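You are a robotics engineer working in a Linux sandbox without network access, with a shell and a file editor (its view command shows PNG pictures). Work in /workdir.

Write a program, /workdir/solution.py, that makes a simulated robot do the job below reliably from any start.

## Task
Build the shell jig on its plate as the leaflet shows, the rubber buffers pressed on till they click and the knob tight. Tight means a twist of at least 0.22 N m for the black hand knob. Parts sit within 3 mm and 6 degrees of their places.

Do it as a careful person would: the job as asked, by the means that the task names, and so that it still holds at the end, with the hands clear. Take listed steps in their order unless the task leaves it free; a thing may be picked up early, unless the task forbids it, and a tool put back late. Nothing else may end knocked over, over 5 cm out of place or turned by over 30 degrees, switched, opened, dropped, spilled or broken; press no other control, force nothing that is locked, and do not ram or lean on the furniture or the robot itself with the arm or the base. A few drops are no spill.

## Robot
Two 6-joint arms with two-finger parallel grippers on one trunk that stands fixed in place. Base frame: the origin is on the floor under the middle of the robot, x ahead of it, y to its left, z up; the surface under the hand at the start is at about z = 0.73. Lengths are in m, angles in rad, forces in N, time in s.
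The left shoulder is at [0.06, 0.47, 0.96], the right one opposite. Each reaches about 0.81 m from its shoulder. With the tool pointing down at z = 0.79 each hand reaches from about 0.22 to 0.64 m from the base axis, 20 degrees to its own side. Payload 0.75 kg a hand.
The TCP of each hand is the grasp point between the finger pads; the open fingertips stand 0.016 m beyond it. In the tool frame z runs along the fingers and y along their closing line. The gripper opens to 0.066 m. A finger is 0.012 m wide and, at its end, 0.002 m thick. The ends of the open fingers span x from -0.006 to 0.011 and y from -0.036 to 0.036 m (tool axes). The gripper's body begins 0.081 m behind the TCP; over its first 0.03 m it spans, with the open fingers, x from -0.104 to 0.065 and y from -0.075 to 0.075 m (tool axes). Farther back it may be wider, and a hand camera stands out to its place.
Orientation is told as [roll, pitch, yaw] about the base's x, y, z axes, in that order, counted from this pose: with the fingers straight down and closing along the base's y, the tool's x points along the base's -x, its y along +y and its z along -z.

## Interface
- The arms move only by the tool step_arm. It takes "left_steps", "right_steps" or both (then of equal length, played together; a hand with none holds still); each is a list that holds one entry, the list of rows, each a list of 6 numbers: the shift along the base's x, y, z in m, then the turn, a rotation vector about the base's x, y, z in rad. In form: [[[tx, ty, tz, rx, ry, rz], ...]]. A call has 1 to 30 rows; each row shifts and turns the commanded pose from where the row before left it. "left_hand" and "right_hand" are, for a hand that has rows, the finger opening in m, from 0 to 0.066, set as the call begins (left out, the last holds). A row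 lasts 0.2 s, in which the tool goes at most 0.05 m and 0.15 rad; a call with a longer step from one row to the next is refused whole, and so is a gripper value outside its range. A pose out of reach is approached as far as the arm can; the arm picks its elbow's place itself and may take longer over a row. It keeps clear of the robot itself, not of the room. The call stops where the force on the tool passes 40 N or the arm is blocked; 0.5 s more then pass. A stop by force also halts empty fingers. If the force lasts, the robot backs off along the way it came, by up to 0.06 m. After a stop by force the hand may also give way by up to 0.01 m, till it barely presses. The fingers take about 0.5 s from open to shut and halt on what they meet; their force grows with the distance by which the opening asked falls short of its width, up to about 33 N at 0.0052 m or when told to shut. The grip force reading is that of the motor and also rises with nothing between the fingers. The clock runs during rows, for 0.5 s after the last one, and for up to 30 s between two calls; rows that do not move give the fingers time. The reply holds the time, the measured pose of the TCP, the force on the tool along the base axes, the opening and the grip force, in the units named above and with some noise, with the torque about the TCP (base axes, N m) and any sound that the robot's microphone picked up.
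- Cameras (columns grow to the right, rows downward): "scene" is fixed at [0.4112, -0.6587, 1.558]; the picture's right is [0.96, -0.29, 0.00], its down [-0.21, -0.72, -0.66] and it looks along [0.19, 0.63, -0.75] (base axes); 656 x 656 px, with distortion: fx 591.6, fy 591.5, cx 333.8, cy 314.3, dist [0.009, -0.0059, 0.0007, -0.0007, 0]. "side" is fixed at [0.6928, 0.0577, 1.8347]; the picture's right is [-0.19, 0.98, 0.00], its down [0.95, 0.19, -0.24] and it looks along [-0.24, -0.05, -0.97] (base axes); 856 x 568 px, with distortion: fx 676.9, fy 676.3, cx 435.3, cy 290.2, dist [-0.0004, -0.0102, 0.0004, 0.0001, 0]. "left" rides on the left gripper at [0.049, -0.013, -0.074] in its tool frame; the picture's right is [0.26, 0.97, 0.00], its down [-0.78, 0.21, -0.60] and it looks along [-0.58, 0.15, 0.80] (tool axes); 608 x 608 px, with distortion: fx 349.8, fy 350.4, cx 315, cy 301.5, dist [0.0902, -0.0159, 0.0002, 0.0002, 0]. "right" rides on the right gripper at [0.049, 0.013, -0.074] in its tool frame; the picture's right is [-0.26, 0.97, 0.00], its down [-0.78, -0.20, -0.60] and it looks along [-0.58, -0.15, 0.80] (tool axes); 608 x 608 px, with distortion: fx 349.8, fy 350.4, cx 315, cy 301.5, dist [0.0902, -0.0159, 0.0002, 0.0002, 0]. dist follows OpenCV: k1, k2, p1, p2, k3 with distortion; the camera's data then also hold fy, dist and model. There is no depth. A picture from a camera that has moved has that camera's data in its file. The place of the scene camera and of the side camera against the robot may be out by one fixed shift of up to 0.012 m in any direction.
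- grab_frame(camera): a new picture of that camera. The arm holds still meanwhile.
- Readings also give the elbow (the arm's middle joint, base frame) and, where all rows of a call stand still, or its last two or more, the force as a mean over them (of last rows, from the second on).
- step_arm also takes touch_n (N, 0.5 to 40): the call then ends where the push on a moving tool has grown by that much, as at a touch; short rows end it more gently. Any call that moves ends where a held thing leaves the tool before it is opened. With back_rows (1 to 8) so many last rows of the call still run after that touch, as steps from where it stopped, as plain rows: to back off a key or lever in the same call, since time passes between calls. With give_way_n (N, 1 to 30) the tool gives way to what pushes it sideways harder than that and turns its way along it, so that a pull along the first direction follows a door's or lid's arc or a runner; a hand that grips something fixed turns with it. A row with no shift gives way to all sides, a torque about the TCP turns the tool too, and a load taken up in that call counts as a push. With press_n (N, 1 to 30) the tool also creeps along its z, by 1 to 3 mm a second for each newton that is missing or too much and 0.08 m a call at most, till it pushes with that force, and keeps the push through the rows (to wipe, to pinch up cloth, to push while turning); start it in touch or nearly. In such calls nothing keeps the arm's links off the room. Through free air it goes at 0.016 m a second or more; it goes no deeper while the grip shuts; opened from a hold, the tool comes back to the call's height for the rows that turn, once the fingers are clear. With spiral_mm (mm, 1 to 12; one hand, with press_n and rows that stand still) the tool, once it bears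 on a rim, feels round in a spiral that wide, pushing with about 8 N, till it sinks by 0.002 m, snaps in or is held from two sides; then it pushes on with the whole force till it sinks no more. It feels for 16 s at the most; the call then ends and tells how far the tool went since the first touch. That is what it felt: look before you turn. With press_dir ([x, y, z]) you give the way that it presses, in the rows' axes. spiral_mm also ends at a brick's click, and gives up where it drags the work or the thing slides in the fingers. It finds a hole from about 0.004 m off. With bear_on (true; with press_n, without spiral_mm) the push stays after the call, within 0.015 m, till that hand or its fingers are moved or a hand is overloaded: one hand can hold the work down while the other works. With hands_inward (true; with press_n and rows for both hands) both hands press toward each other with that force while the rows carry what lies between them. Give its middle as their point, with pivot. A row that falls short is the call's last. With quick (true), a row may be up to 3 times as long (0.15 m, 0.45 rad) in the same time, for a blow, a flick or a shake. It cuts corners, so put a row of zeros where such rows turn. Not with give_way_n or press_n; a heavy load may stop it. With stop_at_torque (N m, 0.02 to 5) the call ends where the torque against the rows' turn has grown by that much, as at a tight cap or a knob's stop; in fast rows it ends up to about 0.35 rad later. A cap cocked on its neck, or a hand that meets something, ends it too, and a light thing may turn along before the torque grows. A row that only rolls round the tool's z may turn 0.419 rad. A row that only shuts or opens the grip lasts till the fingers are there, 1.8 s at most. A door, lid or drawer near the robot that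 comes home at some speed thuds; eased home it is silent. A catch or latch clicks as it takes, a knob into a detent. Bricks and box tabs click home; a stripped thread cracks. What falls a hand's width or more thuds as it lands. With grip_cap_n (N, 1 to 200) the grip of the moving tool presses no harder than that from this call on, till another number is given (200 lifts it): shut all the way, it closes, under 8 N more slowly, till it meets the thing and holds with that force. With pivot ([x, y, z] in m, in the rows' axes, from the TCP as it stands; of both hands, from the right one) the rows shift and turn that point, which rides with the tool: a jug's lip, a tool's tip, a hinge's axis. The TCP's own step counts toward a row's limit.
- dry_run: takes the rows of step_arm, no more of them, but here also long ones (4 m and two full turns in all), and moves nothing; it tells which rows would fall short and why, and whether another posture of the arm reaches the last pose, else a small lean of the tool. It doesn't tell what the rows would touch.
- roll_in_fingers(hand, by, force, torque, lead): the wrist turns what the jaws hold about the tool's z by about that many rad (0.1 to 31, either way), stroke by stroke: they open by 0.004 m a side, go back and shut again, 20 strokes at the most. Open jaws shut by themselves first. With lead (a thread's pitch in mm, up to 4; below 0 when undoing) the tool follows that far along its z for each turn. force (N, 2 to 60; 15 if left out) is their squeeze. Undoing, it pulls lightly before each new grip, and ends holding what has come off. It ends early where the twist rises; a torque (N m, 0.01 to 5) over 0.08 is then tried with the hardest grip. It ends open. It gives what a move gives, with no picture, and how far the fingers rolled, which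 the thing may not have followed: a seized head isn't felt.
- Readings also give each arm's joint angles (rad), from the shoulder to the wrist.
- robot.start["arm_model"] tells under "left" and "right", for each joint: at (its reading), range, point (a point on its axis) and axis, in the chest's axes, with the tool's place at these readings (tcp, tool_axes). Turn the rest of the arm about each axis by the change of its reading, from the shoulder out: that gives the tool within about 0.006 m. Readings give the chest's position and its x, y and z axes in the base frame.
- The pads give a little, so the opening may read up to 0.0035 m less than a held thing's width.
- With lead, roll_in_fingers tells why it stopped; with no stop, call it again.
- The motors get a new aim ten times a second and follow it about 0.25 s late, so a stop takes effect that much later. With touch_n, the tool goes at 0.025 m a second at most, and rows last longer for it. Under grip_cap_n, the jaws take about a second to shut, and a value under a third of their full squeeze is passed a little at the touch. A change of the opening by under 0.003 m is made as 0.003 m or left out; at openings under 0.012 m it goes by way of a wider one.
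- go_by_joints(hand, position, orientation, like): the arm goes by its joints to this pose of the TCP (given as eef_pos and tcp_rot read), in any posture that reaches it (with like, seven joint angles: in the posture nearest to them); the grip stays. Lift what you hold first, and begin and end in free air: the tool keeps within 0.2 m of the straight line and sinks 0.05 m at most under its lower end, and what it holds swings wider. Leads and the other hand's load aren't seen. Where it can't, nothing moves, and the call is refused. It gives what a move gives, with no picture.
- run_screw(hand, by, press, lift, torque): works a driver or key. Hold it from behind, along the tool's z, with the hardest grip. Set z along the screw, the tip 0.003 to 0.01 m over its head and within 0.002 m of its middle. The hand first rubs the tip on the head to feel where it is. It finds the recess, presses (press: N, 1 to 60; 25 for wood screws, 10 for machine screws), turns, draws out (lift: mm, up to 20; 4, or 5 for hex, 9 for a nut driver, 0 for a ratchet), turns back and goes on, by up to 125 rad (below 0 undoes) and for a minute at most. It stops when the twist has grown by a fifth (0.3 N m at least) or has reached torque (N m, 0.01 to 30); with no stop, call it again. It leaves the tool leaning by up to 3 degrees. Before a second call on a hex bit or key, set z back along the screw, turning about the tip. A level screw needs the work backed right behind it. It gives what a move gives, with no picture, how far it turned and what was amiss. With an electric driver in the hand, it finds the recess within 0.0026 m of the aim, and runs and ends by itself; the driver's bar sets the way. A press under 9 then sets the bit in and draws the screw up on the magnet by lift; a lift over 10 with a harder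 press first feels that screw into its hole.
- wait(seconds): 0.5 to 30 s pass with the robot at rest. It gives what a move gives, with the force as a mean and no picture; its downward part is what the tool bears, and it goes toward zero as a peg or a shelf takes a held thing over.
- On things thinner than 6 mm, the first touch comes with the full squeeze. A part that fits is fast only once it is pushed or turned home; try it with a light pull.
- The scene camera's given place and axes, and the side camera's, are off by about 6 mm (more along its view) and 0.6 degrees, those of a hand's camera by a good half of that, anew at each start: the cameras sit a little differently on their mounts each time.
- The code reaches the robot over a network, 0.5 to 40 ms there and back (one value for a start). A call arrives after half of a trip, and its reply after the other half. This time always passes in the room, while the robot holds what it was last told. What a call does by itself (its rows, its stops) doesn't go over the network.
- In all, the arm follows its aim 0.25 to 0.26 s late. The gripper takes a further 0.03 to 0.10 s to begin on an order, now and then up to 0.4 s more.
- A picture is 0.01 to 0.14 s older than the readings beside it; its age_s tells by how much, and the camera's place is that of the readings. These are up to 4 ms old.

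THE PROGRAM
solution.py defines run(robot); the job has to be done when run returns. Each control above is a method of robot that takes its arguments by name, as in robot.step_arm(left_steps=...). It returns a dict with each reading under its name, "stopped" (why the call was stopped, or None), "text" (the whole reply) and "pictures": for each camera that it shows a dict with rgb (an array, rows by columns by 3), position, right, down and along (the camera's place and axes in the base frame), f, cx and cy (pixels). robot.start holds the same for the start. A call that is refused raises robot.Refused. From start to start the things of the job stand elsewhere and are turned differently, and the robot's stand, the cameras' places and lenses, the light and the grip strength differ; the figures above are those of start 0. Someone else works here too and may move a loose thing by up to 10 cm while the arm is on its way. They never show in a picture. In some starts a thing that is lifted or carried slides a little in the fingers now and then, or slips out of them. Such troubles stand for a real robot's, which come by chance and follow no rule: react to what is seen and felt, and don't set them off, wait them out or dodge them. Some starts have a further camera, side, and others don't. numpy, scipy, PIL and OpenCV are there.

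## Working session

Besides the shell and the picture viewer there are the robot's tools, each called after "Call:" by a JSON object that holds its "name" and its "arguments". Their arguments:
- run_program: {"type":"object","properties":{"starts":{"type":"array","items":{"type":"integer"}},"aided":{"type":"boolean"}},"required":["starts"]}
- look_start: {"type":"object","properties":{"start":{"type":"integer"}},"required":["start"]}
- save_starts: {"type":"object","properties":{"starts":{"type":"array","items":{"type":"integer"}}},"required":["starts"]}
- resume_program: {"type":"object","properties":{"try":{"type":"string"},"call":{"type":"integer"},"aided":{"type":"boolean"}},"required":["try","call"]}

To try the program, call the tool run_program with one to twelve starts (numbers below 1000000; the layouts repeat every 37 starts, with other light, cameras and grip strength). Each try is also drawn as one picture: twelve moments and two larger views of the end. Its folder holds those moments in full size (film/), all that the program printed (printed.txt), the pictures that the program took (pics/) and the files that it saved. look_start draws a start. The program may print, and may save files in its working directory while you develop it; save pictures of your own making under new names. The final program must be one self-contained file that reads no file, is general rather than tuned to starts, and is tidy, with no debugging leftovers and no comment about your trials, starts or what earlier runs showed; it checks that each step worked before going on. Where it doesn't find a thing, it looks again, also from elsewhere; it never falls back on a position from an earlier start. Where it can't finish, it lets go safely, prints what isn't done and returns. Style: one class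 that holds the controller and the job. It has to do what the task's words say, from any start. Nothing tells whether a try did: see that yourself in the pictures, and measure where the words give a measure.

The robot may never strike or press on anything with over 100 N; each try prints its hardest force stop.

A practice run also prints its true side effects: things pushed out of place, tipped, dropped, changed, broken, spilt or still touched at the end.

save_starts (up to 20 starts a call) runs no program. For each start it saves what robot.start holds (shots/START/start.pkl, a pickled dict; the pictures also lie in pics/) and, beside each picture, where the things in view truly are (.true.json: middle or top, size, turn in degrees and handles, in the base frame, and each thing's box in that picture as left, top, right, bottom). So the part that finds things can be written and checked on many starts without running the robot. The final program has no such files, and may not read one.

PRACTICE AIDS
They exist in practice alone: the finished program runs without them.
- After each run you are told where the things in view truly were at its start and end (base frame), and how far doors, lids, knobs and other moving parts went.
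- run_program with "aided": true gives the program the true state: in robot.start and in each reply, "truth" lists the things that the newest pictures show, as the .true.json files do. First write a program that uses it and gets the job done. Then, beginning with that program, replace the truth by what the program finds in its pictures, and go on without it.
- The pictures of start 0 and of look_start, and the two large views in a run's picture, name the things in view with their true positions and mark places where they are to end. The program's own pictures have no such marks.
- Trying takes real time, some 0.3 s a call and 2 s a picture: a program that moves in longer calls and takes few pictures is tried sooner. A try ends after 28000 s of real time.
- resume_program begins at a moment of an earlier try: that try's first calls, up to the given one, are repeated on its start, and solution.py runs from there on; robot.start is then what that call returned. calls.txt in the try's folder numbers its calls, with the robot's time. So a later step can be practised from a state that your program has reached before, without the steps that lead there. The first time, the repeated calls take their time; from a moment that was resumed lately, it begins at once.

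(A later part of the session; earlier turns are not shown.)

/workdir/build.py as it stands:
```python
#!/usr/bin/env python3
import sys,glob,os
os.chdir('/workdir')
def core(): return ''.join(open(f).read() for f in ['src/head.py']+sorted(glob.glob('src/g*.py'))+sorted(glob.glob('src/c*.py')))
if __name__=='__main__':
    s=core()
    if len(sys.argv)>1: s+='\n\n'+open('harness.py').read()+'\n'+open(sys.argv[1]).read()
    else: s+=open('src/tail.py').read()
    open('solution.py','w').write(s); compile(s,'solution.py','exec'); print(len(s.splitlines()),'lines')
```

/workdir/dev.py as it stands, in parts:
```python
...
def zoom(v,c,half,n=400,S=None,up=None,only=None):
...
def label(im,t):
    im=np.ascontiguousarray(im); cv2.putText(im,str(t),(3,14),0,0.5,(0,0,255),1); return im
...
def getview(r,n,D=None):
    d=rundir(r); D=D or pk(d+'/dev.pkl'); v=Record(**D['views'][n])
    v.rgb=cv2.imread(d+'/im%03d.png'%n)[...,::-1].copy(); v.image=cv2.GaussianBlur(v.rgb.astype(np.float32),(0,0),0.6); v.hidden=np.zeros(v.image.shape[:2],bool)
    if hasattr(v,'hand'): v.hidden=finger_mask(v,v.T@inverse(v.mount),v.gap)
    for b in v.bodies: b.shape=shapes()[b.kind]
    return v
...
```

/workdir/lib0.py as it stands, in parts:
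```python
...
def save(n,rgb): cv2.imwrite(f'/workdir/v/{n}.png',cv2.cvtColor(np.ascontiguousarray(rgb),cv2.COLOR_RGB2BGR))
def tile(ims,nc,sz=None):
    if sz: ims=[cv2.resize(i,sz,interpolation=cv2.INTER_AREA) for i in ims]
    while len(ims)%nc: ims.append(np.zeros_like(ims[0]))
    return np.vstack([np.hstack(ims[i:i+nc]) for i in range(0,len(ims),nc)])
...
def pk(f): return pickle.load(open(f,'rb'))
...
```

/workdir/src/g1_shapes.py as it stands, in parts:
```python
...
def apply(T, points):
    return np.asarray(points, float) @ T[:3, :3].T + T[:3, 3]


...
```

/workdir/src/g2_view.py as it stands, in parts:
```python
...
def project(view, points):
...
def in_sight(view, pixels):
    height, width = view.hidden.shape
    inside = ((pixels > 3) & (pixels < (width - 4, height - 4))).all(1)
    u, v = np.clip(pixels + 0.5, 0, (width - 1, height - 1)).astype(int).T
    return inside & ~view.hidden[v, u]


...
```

```bash
cd /workdir && cat src/c1_motion.py src/c2_room.py
```

```text
class JigBuilder:
    """Drives the two arms and builds the shell jig."""

    def __init__(self, robot):
        self.robot = robot
        self.reading = robot.start
        self.shapes = kit_shapes()
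        self.bodies = []
        self.board = None
        self.ground = None
        self.map = None
        self.sounds = ''
        self.arms = [Record(side=side, error=np.zeros(len(ERROR_SPREAD)), spread=np.diag(ERROR_SPREAD ** 2 + 1e-14),
                            q=None, aim=None, gap=OPEN, mount=None, held=None, grip=None, load=0.0)
                     for side in SHOULDER]
        self.left, self.right = self.arms
        self.read(robot.start)

    # ------------------------------------------------------------ moving
    def read(self, reply):
        self.reading = reply
        for arm in self.arms:
            q = np.array(reply[arm.side + '_joint angles'])[[0, 1, 3, 4, 5, 6]] * MIRROR[arm.side]
            T, axes, places = chain(arm.side, q)
            q += np.linalg.pinv(np.cross(axes, T[:3, 3] - places).T) @ (reply[arm.side + '_eef_pos'] - T[:3, 3])
            if arm.q is not None:
                kept = np.exp(-np.sqrt(np.abs(q - arm.q).sum() / 0.1))
                arm.error[REST] *= kept
                arm.spread[REST] *= kept
                arm.spread[:, REST] *= kept
                arm.spread[REST, REST] += np.diag(ERROR_SPREAD[REST] ** 2) * (1 - kept ** 2)
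            arm.q, arm.gap = q, reply[arm.side + '_finger_gap']
            if arm.held:
                arm.held.T = self.hand(arm) @ arm.grip

    def hand(self, arm, q=None):
        return true_hand(arm.side, arm.q if q is None else q, arm.error, arm.load)

    def joints(self, arm, T):
        return joints_to_read(arm.side, T, arm.error, arm.load)

    def reaches(self, arm, T):
        q = self.joints(arm, T)
        return bool(((q > LOWEST) & (q < HIGHEST)).all())

    def pose_read(self, arm):
        R = Rotation.from_euler('xyz', self.reading[arm.side + '_tcp_rot']).as_matrix()
        return pose(R @ tool_axes(0, 0), self.reading[arm.side + '_eef_pos'])

    def send(self, arm, aims, pause=1, opening=None, **options):
        """Command the poses `aims` one after the other. False if the robot stopped on the way."""
        rows = []
        for aim in aims:
            twist = twist_between(aim, arm.aim)
            count = int(max(np.linalg.norm(twist[:3]) / 0.145, np.linalg.norm(twist[3:]) / 0.048)) + 1
            rows += [(np.roll(twist, 3) / count).tolist()] * count
            arm.aim = aim
        rows += [[0.0] * 6] * pause
        if opening is not None:
            options[arm.side + '_hand'] = float(np.clip(opening, 0, OPEN))
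        for k in range(0, len(rows), 30):
            self.read(self.robot.step_arm(**{arm.side + '_steps': [rows[k:k + 30]]}, **options))
            self.sounds += self.reading['text']
            if self.reading['stopped']:
                arm.aim = self.pose_read(arm)
                return False
        return True

    def drive(self, arm, path, lead=0.0, **options):
        """Bring the joints through the readings `path`. Each is led by what it is going to trail, and by `lead`;
        one that has nowhere to go is left slack."""
        q, way, aims = arm.q, np.zeros(6), []
        for goal in path:
            moves = np.abs(goal - q) > 0.0005
            way, q = np.where(moves, np.sign(goal - q), way), np.where(moves, goal, q)
            aims.append(chain(arm.side, q + usual_lag(arm.side, q, way, arm.load) + lead)[0])
        return self.send(arm, aims, **options)

    def settle(self, arm, T, points=(PAD,), within=0.0005, height_within=0.0015, tries=10):
        """Creep till the given points of the hand are where they are at pose T. Every joint that moves adds
        some scatter, so as few of them move as will do."""
        scale = np.array([1, 1, within / height_within])
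        short = np.zeros(6)
        for attempt in range(tries + 1):
            here = self.hand(arm)
            off = (apply(T, points) - apply(here, points)) * scale
            turned = turn_between(T[:3, :3], here[:3, :3]) * within / 0.02
            if max(np.linalg.norm(off, axis=1).max(), np.linalg.norm(turned)) < within:
                return True
            if attempt == tries:
                return False
            _, axes, places = chain(arm.side, arm.q + arm.error[ZERO])
            shifts = [(np.cross(axes, p - arm.error[BASE] - places) * scale).T for p in apply(here, points)]
            step = fewest_steps(np.vstack(shifts + [axes.T * within / 0.02]), np.r_[off.ravel(), turned])
            goal = arm.q + step
            lead = np.where(short * step > 0, short, 0)
            if not self.drive(arm, [goal], lead):
                return False
            short = np.clip(lead + 0.7 * (goal - arm.q) * (step != 0), -0.01, 0.01)

    def glide(self, arm, T, step=0.008, **options):
        """Move the hand straight to T."""
        return self.drive(arm, [self.joints(arm, via) for via in between(self.hand(arm), T, step)], **options)

    def swing(self, arm, start, end):
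        """Joint readings on the plain way between two postures."""
        count = int(np.ceil(np.abs((end - start) * (1.4, 1.4, 1, 0.8, 0.8, 0.6)).max() / 0.06 + 1e-9))
        return [start + (end - start) * k / count for k in range(1, count + 1)]

    def set_fingers(self, arm, opening, **options):
        self.send(arm, [], pause=4, opening=opening, **options)

    def park_pose(self, arm):
        return pose(tool_axes(0, 0), SHOULDER[arm.side] * (1, 0.95, 1) + (0.25, 0, 0.08))

    def start_arms(self):
        """Take both arms aside, to poses that are then known to be the commanded ones."""
        for arm in self.arms:
            arm.aim = self.park_pose(arm)
            like = np.insert(joints_for(arm.side, arm.aim) * MIRROR[arm.side], 2, 0)
            self.read(self.robot.go_by_joints(hand=arm.side, position=arm.aim[:3, 3].tolist(),
                                              orientation=[0, 0, 0], like=like.tolist()))

    # ------------------------------------------------------------ keeping clear
    def cells(self, points):
        """Cells of the height map under the points, and the points' heights over the mat (mm)."""
        local = apply(inverse(self.board.T), points) * 1000
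        i, j = np.clip(local[:, :2] - MAP_CORNER + 0.5, 0, np.array(MAP_SIZE) - 1).astype(int).T
        return i, j, local[:, 2]

    def chart_ground(self):
        """The height map of what never moves: table, board, the robot's trunk and the bounds of the work place."""
        x, y = np.indices(MAP_SIZE) + np.reshape(MAP_CORNER, (2, 1, 1))
        ahead, aside, _ = apply(self.board.T, np.stack([x, y, 0 * x], -1) / 1000).transpose(2, 0, 1)
        self.ground = np.full(MAP_SIZE, -MAT_THICK, np.float32)
        self.ground[(x > MAT[0]) & (x < MAT[1]) & (y > MAT[2]) & (y < MAT[3])] = 0
        self.ground[ahead < TRUNK_FRONT] = (TRUNK_TOP - self.board.T[2, 3]) * 1000
        arm_bases = np.hypot(ahead - SHOULDER['left'][0], np.abs(aside) - SHOULDER['left'][1]) < 0.09
        self.ground[arm_bases | (x > BOUNDS[0]) | (y > BOUNDS[1])] = 260
        self.mark(self.ground, self.board)

    def mark(self, height, body):
        i, j, z = self.cells(apply(body.T, body.shape.skin))
        np.maximum.at(height, (i, j), z.astype(np.float32))

    def chart(self, without=None):
        """Make the height maps of all that stands on the table, widened by each of the margins."""
        height = self.ground.copy()
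        for body in self.bodies:
            if not any(body is other for other in (without, self.board, self.left.held, self.right.held)):
                self.mark(height, body)
        layers = []
        for r in range(MARGINS[-1] + 1):
            if r in MARGINS:
                layers.append(height + np.float32(0.6 * r))
            height = cv2.dilate(height, cv2.getStructuringElement(cv2.MORPH_RECT if r % 2 else cv2.MORPH_CROSS, (3, 3)))
        self.map = cv2.merge(layers)

    def room(self, points):
        """The widest margin (mm) that all of the points keep; -1 if one is inside something."""
        i, j, z = self.cells(points)
        return ((-1,) + MARGINS)[int((z[:, None] > self.map[i, j]).all(0).sum())]

    def moving_skin(self, arm, gap=None):
        skin = hand_skin(arm.gap if gap is None else gap)
        return np.vstack([skin, apply(arm.grip, arm.held.shape.outline)]) if arm.held else skin

    def raised(self, arm, T, height):
        """T lifted to a height, and drawn toward the shoulder as far as the arm's reach asks."""
        T = shifted(T, EZ * max(height - T[2, 3], 0))
        outward = unit((T[:3, 3] - WRIST_TO_TCP * T[:3, 2] - SHOULDER[arm.side]) * (1, 1, 0))
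        for _ in range(20):
            if self.joints(arm, T)[2] > LOWEST[2] + 0.1:
                break
            T = shifted(T, -0.01 * outward)
        return T

    def route(self, arm, T):
        """Joint readings along a clear way to T: the plain one, or one that goes over the top."""
        skin, here = self.moving_skin(arm), self.hand(arm)
        ends = [(end, self.room(apply(end, skin))) for end in (here, T)]
        for height in (None, 0.06, 0.1, 0.14, 0.18, 0.22, 0.26, 0.3, 0.34):
            stops = [] if height is None else [self.raised(arm, end, self.board.T[2, 3] + height) for end in (here, T)]
            if not all(self.reaches(arm, stop) for stop in stops):
                continue
            if stops:
                path = [self.joints(arm, via) for via in between(here, stops[0], 0.02)]
                path += path[-1:] + self.swing(arm, path[-1], self.joints(arm, stops[1]))
                path += path[-1:] + [self.joints(arm, via) for via in between(stops[1], T, 0.02)]
            else:
                path = self.swing(arm, arm.q, self.joints(arm, T))
            checks = np.array([arm.q] + path)
            hands = (self.hand(arm, q) for q in np.vstack([checks[1:], (checks[1:] + checks[:-1]) / 2]))
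            if all(self.room(apply(hand, skin)) >= min([MARGINS[-2]] + [
                    kept - 2 + 100 * np.linalg.norm(twist_between(hand, end) * (0.2, 0.2, 0.2, 1, 1, 1))
                    for end, kept in ends]) for hand in hands):
                return path
        return None

    def travel(self, arm, T):
        """Take the hand to T through free air, with the other arm out of the way."""
        other = self.right if arm is self.left else self.left
        for mover, goal in ((other, self.park_pose(other)), (arm, T)):
            if mover is other and np.linalg.norm(self.hand(other)[:3, 3] - goal[:3, 3]) < 0.05:
                continue
            self.chart()
            path = self.route(mover, goal)
            if path is None:
                raise RuntimeError('no clear way for the %s arm' % mover.side)
            if not self.drive(mover, path, pause=2):
                raise RuntimeError('the %s arm was stopped on its way' % mover.side)
```

```bash
cd /workdir && cat src/c3_look.py e3.py dev.py
```

```text
    # ------------------------------------------------------------ looking
    def picture(self, camera):
        return make_view(self.robot.grab_frame(camera=camera)['pictures'][camera])

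    def add(self, kind, T, **more):
        body = Record(kind=kind, shape=self.shapes[kind], T=T, **{'fixed': False, 'placed': False, **more})
        self.bodies.append(body)
        return body

    def landmarks(self):
        return [body for body in self.bodies if body.fixed]

    def find_mount(self, arm):
        """Find how a hand's camera sits, from the outline of the open fingers in its picture."""
        view = make_view(self.robot.start['pictures'][arm.side])
        view.T = inverse(self.pose_read(arm)) @ view.T
        tips = [Record(shape=fingertips_shape(arm.gap), T=STILL)]
        fit = search(view, tips, [], view.T[:3, 3], np.diag([0.005] * 3 + [0.003] * 3) ** 2, 2000)
        arm.mount = inverse(fit.motion) @ view.T
        return fit.score

    def lay_out(self, T):
        """Put the board, with the ribs in their rack, at T."""
        self.bodies = []
        self.board = self.add('board', T, fixed=True)
        for k, kind in enumerate(RACK):
            place = np.array([RACK_X, RACK_Y + RACK_PITCH * k, 10 * (kind == 'long rib')]) / 1000
            self.add(kind, T @ pose(p=place), fixed=True)

    def find_board(self, view):
        """Seek the board all over the table in front of the robot."""
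        self.lay_out(pose(p=(0.48, 0.05, TABLE_TOP + MAT_THICK / 1000)))
        centre = self.board.T[:3, 3]
        fit = search(view, self.bodies, self.bodies, centre, np.diag([0.008, 0.008, 0.04, 0.07, 0.07, 0.008]) ** 2, 30000)
        T = fit.motion @ self.board.T
        self.lay_out(pose(turn(EZ * np.arctan2(T[1, 0], T[0, 0])), (*T[:2, 3], centre[2])))
        self.chart_ground()
        return fit.score

    def look_fixed(self, camera):
        """A picture from a fixed camera, its place put right by the jig's edges."""
        view = self.picture(camera)
        fit = align(view, self.landmarks(), self.bodies, view.T[:3, 3], np.eye(6) * 0.012 ** 2, 8)
        view.T = inverse(fit.motion) @ view.T
        return view

    def look(self, arm):
        """A picture from a hand's camera. The jig's edges in it tell where the hand truly is."""
        view = self.picture(arm.side)
        view.T = self.hand(arm) @ arm.mount
        view.hidden = finger_mask(view, self.hand(arm), arm.gap)
        eye = view.T[:3, 3]
        slopes = error_slopes(arm.side, arm.q, arm.error, arm.load, eye)
        spread = slopes @ arm.spread @ slopes.T
        doubt = view.f[0] * np.sqrt(np.trace(spread[:3, :3]) + np.trace(spread[3:, 3:]) / 0.15 ** 2)
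        if doubt > 10:
            fit = search(view, self.landmarks(), self.bodies, eye, spread, 6000)
        else:
            fit = align(view, self.landmarks(), self.bodies, eye, spread, max(doubt, 3))
        view.score = fit.score if fit.count > 40 else 0.0
        if view.score > 0.35:
            view.T = inverse(fit.motion) @ view.T
            gain = arm.spread @ slopes.T @ np.linalg.inv(spread)
            for _ in range(4):
                arm.error += gain @ twist_between(view.T, self.hand(arm) @ arm.mount)
            arm.spread -= gain @ (spread - fit.spread) @ gain.T
            if arm.held:
                arm.held.T = self.hand(arm) @ arm.grip
        return view

    def viewpoint(self, arm, target, distance, swivel=0.0, lean=0.0):
        """A reachable, clear pose in which the hand's camera sees the target past the fingertips."""
        self.chart()
        spot = arm.mount[:3, 3] + distance * unit(np.array([0.008, 0, 0.017]) - arm.mount[:3, 3])
        for more in np.arange(0, 1, 0.05):
            R = tool_axes(heading_to(arm.side, target) + swivel, lean + more)
            T = pose(R, target - R @ spot)
            if self.reaches(arm, T) and self.room(apply(T, self.moving_skin(arm))) >= MARGINS[-2]:
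                return T
        return None

    def calibrate(self, arm):
        """Show the plate to a hand's camera from several sides, to learn the arm's errors."""
        inward = -np.sign(SHOULDER[arm.side][1])
        good = 0
        for distance, swivel, lean in ((0.36, 0, 0), (0.3, -0.6, 0.15), (0.28, 0.5, -0.15), (0.26, -0.2, 0.4),
                                       (0.34, -0.3, 0.2), (0.32, 0.3, 0.1)):
            T = self.viewpoint(arm, apply(self.board.T, (-0.02, -0.03 - 0.04 * inward, 0)), distance, swivel * inward, lean)
            if T is not None and good < 3:
                self.travel(arm, T)
                good += self.look(arm).score > 0.45
        if good < 3:
            raise RuntimeError("the %s hand's camera does not make out the plate" % arm.side)

def main(b):
    for a in b.arms: b.p('mount',b.find_mount(a))
    b.start_arms()
    b.p('board',b.find_board(b.picture('scene')),b.board.T[:3,3])
    if 'side' in b.robot.start['pictures']: b.look_fixed('side')
    for a in b.arms: b.calibrate(a); b.p(mm(a.error))
    b.checkpoint('cal')
    th=[t for t in b.true_things() if 'rib' not in t.kind]; print(len(th),'things')
    pickle.dump(th,open('things.pkl','wb'))
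    a=b.right
    for c in ((-0.1,-0.33,0),(0.07,-0.3,0),(-0.14,-0.1,0)):
        T=b.viewpoint(a,apply(b.board.T,c),0.26)
        if T is not None: b.travel(a,T); b.look(a)
    for t in sorted(th,key=lambda t:t.c[1]):
        for a in b.arms[::-1]:
            T=b.viewpoint(a,t.c,0.16)
            if T is not None: break
        else: print('no view',t.kind,t.c); continue
        b.travel(a,T); b.settle(a,T); b.look(a); b.views[-1].target=t
import pickle,glob,time,sys
import build
exec(build.core())
from lib0 import save,tile,pk,load,truth
np.set_printoptions(linewidth=200,suppress=True)
def mm(v): return (np.array(v)*1000).round(1)
def readq(r,h): return np.array(r[h+'_joint angles'])[[0,1,3,4,5,6]]*MIRROR[h]
def zoom(v,c,half,n=400,S=None,up=None,only=None):
    "virtual camera from the same eye looking at c; half = half width (m) at c"
    z=unit(c-v.T[:3,3]); u=EZ if up is None else np.array(up,float); x=unit(np.cross(z,u)); y=np.cross(z,x)
    g=(np.arange(n)+0.5-n/2)/(n/2)*half; P=c+g[None,:,None]*x+g[:,None,None]*y
    uv=project(v,P.reshape(-1,3)).reshape(n,n,2).astype(np.float32)
    im=np.clip(cv2.remap(v.image,uv[...,0],uv[...,1],cv2.INTER_CUBIC),0,255).astype(np.uint8)
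    d=np.linalg.norm(c-v.T[:3,3])
    for b in only or S or []:
        k=visible_edges(v,b,S,2); Q=apply(b.T,b.shape.point[k])-v.T[:3,3]
        for q in Q:
            u=np.array([q@x,q@y])/(q@z)*d/half*n/2+n/2-0.5
            if abs(u-n/2).max()<n/2: cv2.circle(im,tuple((u*16).astype(int)),14,(255,0,0),-1,cv2.LINE_AA,4)
    return im
def label(im,t):
    im=np.ascontiguousarray(im); cv2.putText(im,str(t),(3,14),0,0.5,(0,0,255),1); return im
_K={}
def shapes():
    if not _K: _K.update(kit_shapes())
    return _K
def rundir(r): return sorted(glob.glob('/workdir/runs/%03d_*'%r))[0] if isinstance(r,int) else r
def getview(r,n,D=None):
    d=rundir(r); D=D or pk(d+'/dev.pkl'); v=Record(**D['views'][n])
    v.rgb=cv2.imread(d+'/im%03d.png'%n)[...,::-1].copy(); v.image=cv2.GaussianBlur(v.rgb.astype(np.float32),(0,0),0.6); v.hidden=np.zeros(v.image.shape[:2],bool)
    if hasattr(v,'hand'): v.hidden=finger_mask(v,v.T@inverse(v.mount),v.gap)
    for b in v.bodies: b.shape=shapes()[b.kind]
    return v
def overlay(v,S=None,sc=1):
    S=S or v.bodies; im=cv2.resize(np.clip(v.image,0,255).astype(np.uint8),None,fx=sc,fy=sc,interpolation=cv2.INTER_CUBIC)
    for b in S:
        k=visible_edges(v,b,S,4)
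        if not len(k): continue
        P=apply(b.T,b.shape.point[k]); off,_,tr=match_edges(v,P,b.shape.tangent[k]@b.T[:3,:3].T,1)
        for u,t in zip(project(v,P),tr): cv2.circle(im,tuple((((u+0.5)*sc-0.5)*16).astype(int)),14,(0,90,255) if t>0.3 else (255,0,0),-1,cv2.LINE_AA,4)
    return label(im[::-1,::-1].copy() if getattr(v,'cam','') in SHOULDER else im,getattr(v,'n',''))
```

```bash
cd /workdir && cat > t.py <<'E'
from dev import *
ims=[]
for r in sorted(glob.glob('runs/013_*'))[:6]:
    D=pk(r+'/dev.pkl'); v=getview(r,0,D)
    ims.append(label(v.rgb.copy(),r[-7:]))
save('a',tile(ims,3))
D=pk('runs/013_start53/dev.pkl'); ims=[]
for n in range(8,len(D['views'])):
    v=getview('runs/013_start53',n,D); ims.append(label(cv2.resize(v.rgb[::-1,::-1],(456,456),interpolation=cv2.INTER_AREA),n))
save('b',tile(ims[:12],4))
E
python3 t.py; cat lib0.py
```

```text
import pickle, json, glob, numpy as np, cv2
def load(s): return pickle.load(open(f'/workdir/shots/{s}/start.pkl','rb'))
def truth(s):
    out=[]
    for f in sorted(glob.glob(f'/workdir/shots/{s}/pics/*.true.json')):
        for t in json.load(open(f))['things']:
            if not any(o['name']==t['name'] and np.allclose(o['centre'],t['centre'],atol=0.002) for o in out): out.append(t)
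    return out
def save(n,rgb): cv2.imwrite(f'/workdir/v/{n}.png',cv2.cvtColor(np.ascontiguousarray(rgb),cv2.COLOR_RGB2BGR))
def tile(ims,nc,sz=None):
    if sz: ims=[cv2.resize(i,sz,interpolation=cv2.INTER_AREA) for i in ims]
    while len(ims)%nc: ims.append(np.zeros_like(ims[0]))
    return np.vstack([np.hstack(ims[i:i+nc]) for i in range(0,len(ims),nc)])
def K(p): return np.array([[p['f'],0,p['cx']],[0,p.get('fy',p['f']),p['cy']],[0,0,1]])
def Rc(p):
    R=np.array([p['right'],p['down'],p['along']]).T
    u,_,vt=np.linalg.svd(R); return u@vt
def ray(p,uv):
    x=cv2.undistortPoints(np.array(uv,float).reshape(-1,1,2),K(p),np.array(p['dist'],float)).reshape(-1,2)
    return (Rc(p)@np.c_[x,np.ones(len(x))].T).T
def onz(p,uv,z):
    d=ray(p,uv); o=np.array(p['position']); return o+d*((z-o[2])/d[:,2])[:,None]
def proj(p,X):
    X=(np.array(X,float).reshape(-1,3)-p['position'])@Rc(p)
    return cv2.projectPoints(X,np.zeros(3),np.zeros(3),K(p),np.array(p['dist'],float))[0].reshape(-1,2)
def tri(ps,uvs):
    A=np.zeros((3,3));b=np.zeros(3)
    for p,uv in zip(ps,uvs):
        d=ray(p,uv)[0]; d/=np.linalg.norm(d); M=np.eye(3)-np.outer(d,d); A+=M; b+=M@p['position']
    return np.linalg.solve(A,b)
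def pk(f): return pickle.load(open(f,'rb'))
def ortho(p,z,x0,x1,y0,y1,res):
    xs=np.arange(x1,x0,-res); ys=np.arange(y1,y0,-res)
    Y,X=np.meshgrid(ys,xs); P=np.stack([X,Y,np.full_like(X,z)],-1).reshape(-1,3)
    uv=proj(p,P).reshape(len(xs),len(ys),2).astype(np.float32)
    return cv2.remap(p['rgb'],uv[...,0],uv[...,1],cv2.INTER_CUBIC)
```

View /workdir/v/a.png

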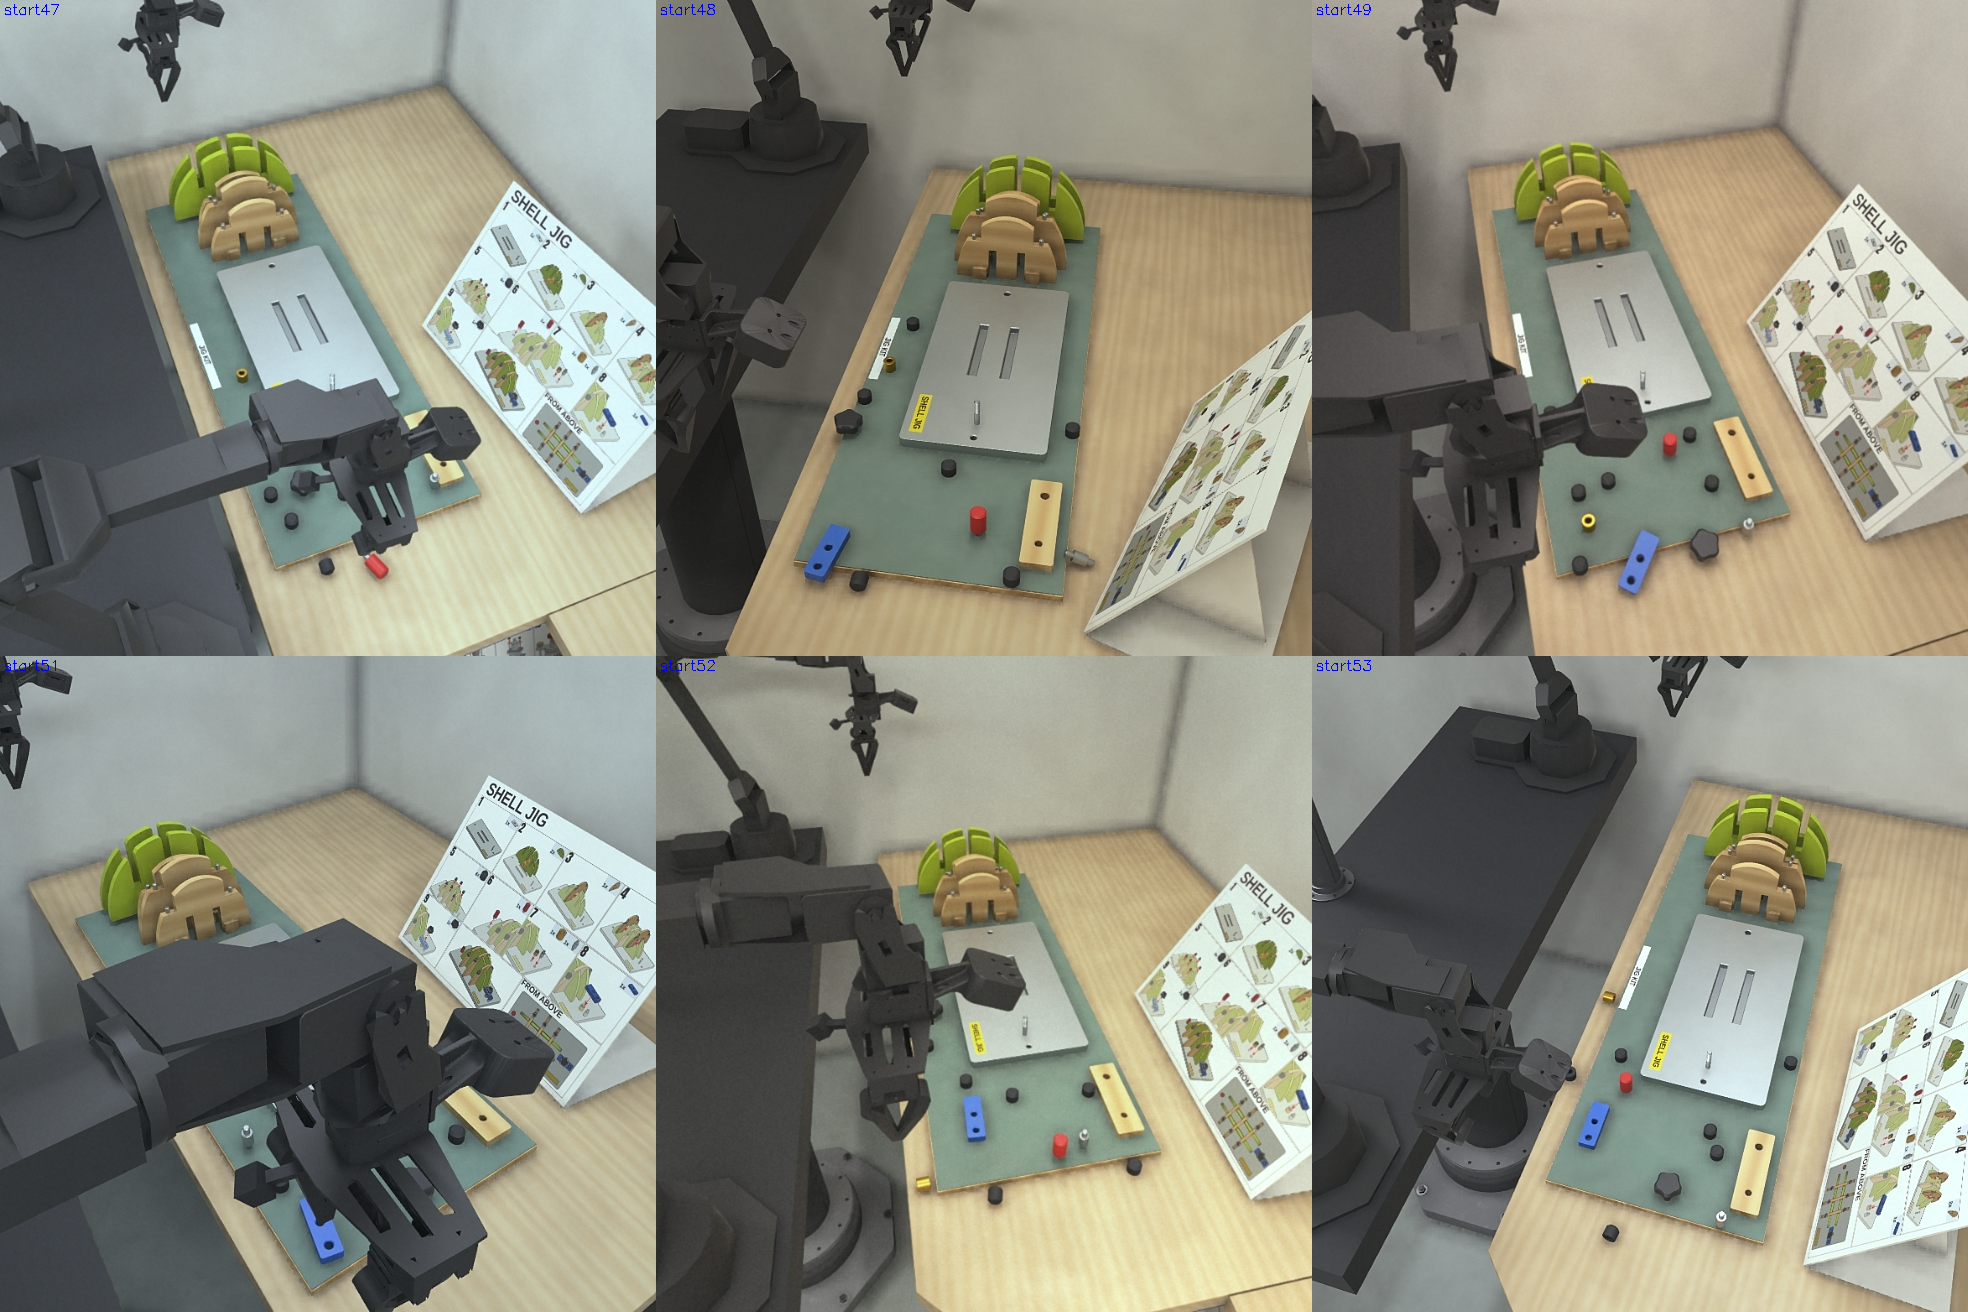

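View /workdir/v/b.png

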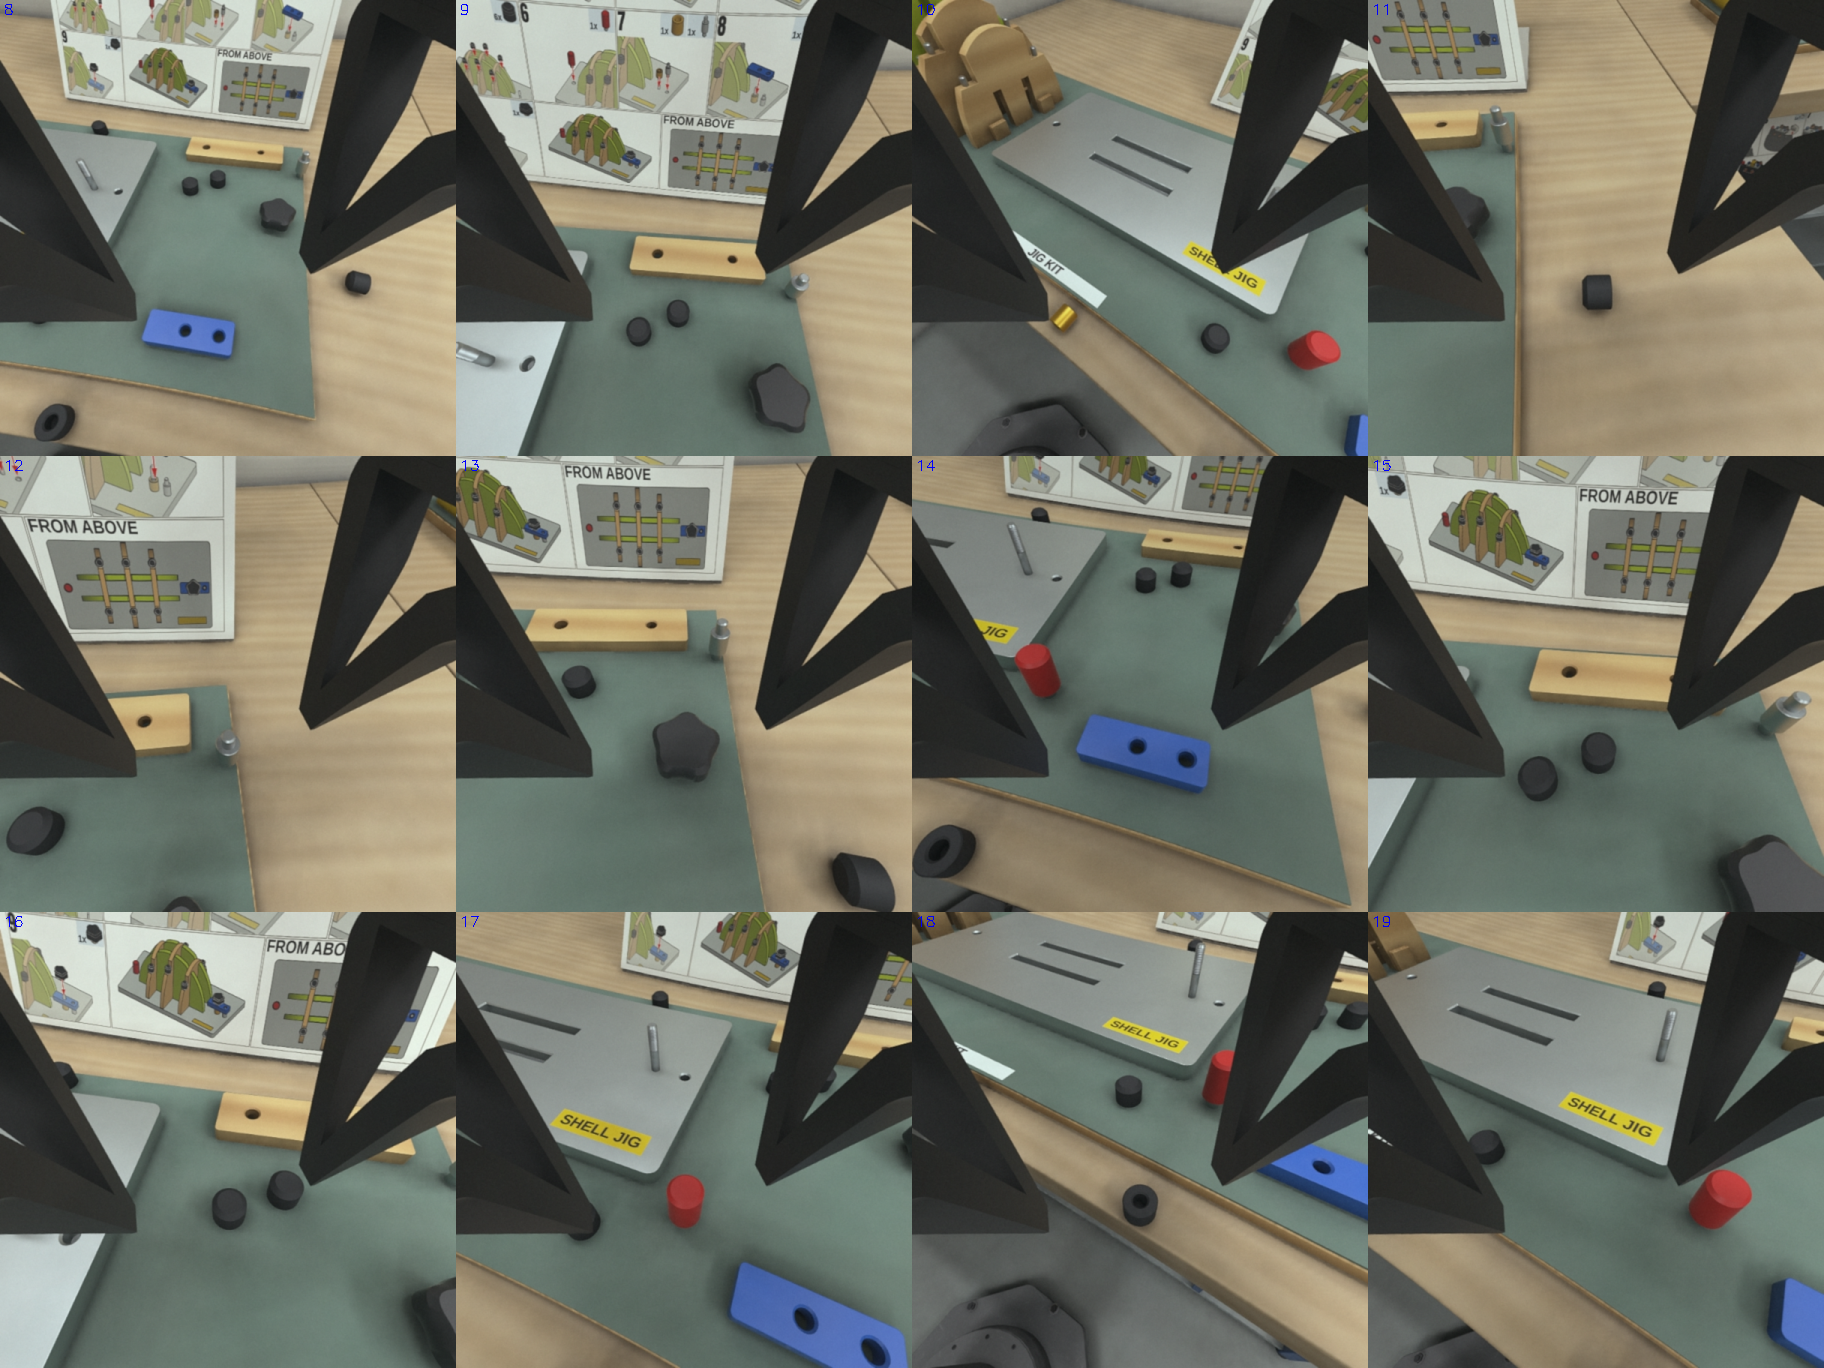

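```bash
cd /workdir && cat > t.py <<'E'
from dev import *
import collections
S=collections.defaultdict(list); crops=collections.defaultdict(list)
g=np.stack(np.meshgrid(np.arange(-170,135,8),np.arange(-400,200,8),0),-1).reshape(-1,3)/1000
g=g[(np.abs(g[:,0])>0.115)|(g[:,1]<-0.22)]
for r in sorted(glob.glob('runs/013_*')):
    D=pk(r+'/dev.pkl'); mats=[]
    for n in range(2,len(D['views'])):
        v=getview(r,n,D); B=v.bodies[0]
        px=project(v,apply(B.T,g)); px=px[in_sight(v,px)].astype(int)
        m=np.median(v.image[px[:,1],px[:,0]],0); 
        if v.cam=='right': mats.append(m)
        if hasattr(v,'target'):
            t=v.target
            im=zoom(v,t.c,0.03 if t.kind not in('strap',) else 0.045,120).astype(float)/m*(90,113,100)
            crops[t.kind].append(np.clip(im,0,255).astype(np.uint8))
    print(r[-7:],np.median(mats,0).round(),np.std(mats,0).round(1))
rows=[]
for k in ('post','pin','sleeve','strap','knob'):
    rows+=crops[k]+[np.zeros((120,120,3),np.uint8)]*(12-len(crops[k]))
rows+=crops['buffer']
save('a',tile(rows,12))
E
python3 t.py
```

```text
start47 [126. 150. 143.] [7.9 9.7 8.8]
start48 [120. 139. 123.] [18.7 12.2 10.1]
start49 [108. 123. 111.] [7.3 8.6 7.6]
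start51 [118. 139. 134.] [6.4 7.5 7.8]
start52 [120. 131. 112.] [7.8 9.1 8.2]
start53 [103. 118. 110.] [6.  7.  6.6]
start55 [124. 143. 129.] [ 9.5 11.5 10.6]
start59 [100. 120. 114.] [6.7 8.1 8.1]
start65 [100. 116. 108.] [5.5 6.6 6.4]
start67 [110. 122. 105.] [11.3 12.2  9.6]
start72 [130. 152. 141.] [ 6.1 10.4  9.1]
start73 [125. 138. 118.] [10.  11.7 10.3]
```

View /workdir/v/a.png

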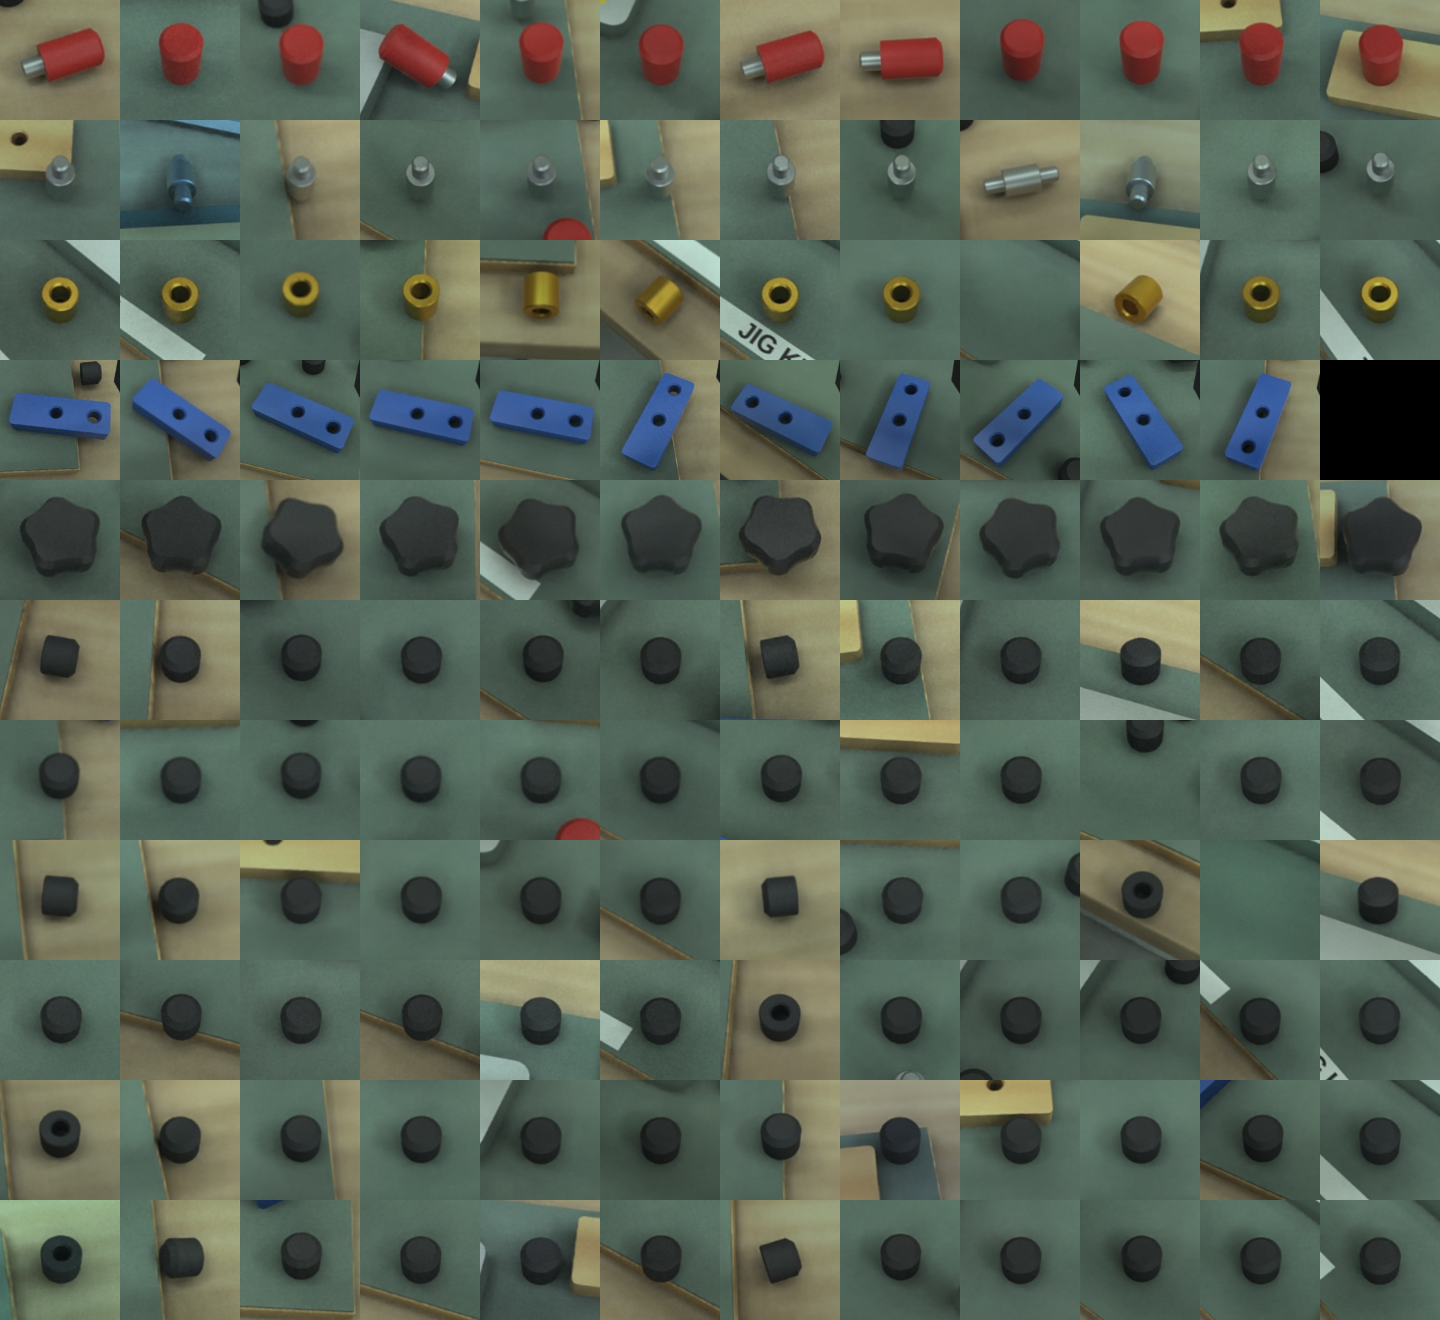

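```bash
cd /workdir && cat > t.py <<'E'
from dev import *
g=np.stack(np.meshgrid(np.arange(-170,135,8),np.arange(-400,200,8),0),-1).reshape(-1,3)/1000
g=g[(np.abs(g[:,0])>0.115)|(g[:,1]<-0.22)]
out=[]
for r in sorted(glob.glob('runs/013_*'))[0:12:2]:
    D=pk(r+'/dev.pkl'); mats=[]
    for n in range(5,8):
        v=getview(r,n,D); B=v.bodies[0]
        px=project(v,apply(B.T,g)); px=px[in_sight(v,px)].astype(int)
        mats.append(np.median(v.image[px[:,1],px[:,0]],0))
    m=np.median(mats,0); print(np.round(mats).tolist())
    v=getview(r,9,D)
    L=np.log(np.maximum(cv2.GaussianBlur(v.image,(0,0),1.0),3)/m)
    warm=L[...,0]-L[...,2]; green=L[...,1]-(L[...,0]+L[...,2])/2; I=L.mean(2)
    f=lambda a,s: np.clip(128+a*s,0,255).astype(np.uint8)
    out+=[v.rgb[::-1,::-1],np.dstack([f(warm,200),f(green,700),f(I,100)])[::-1,::-1]]
save('a',tile(out,4,(480,480)))
E
python3 t.py
```

```text
[[124.0, 148.0, 142.0], [127.0, 152.0, 146.0], [113.0, 133.0, 127.0]]
[[107.0, 123.0, 111.0], [110.0, 127.0, 114.0], [107.0, 123.0, 110.0]]
[[126.0, 141.0, 119.0], [131.0, 145.0, 124.0], [127.0, 140.0, 120.0]]
[[127.0, 147.0, 132.0], [141.0, 163.0, 147.0], [130.0, 151.0, 136.0]]
[[100.0, 116.0, 107.0], [97.0, 113.0, 104.0], [104.0, 122.0, 113.0]]
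[[135.0, 161.0, 148.0], [133.0, 159.0, 146.0], [135.0, 160.0, 147.0]]
```

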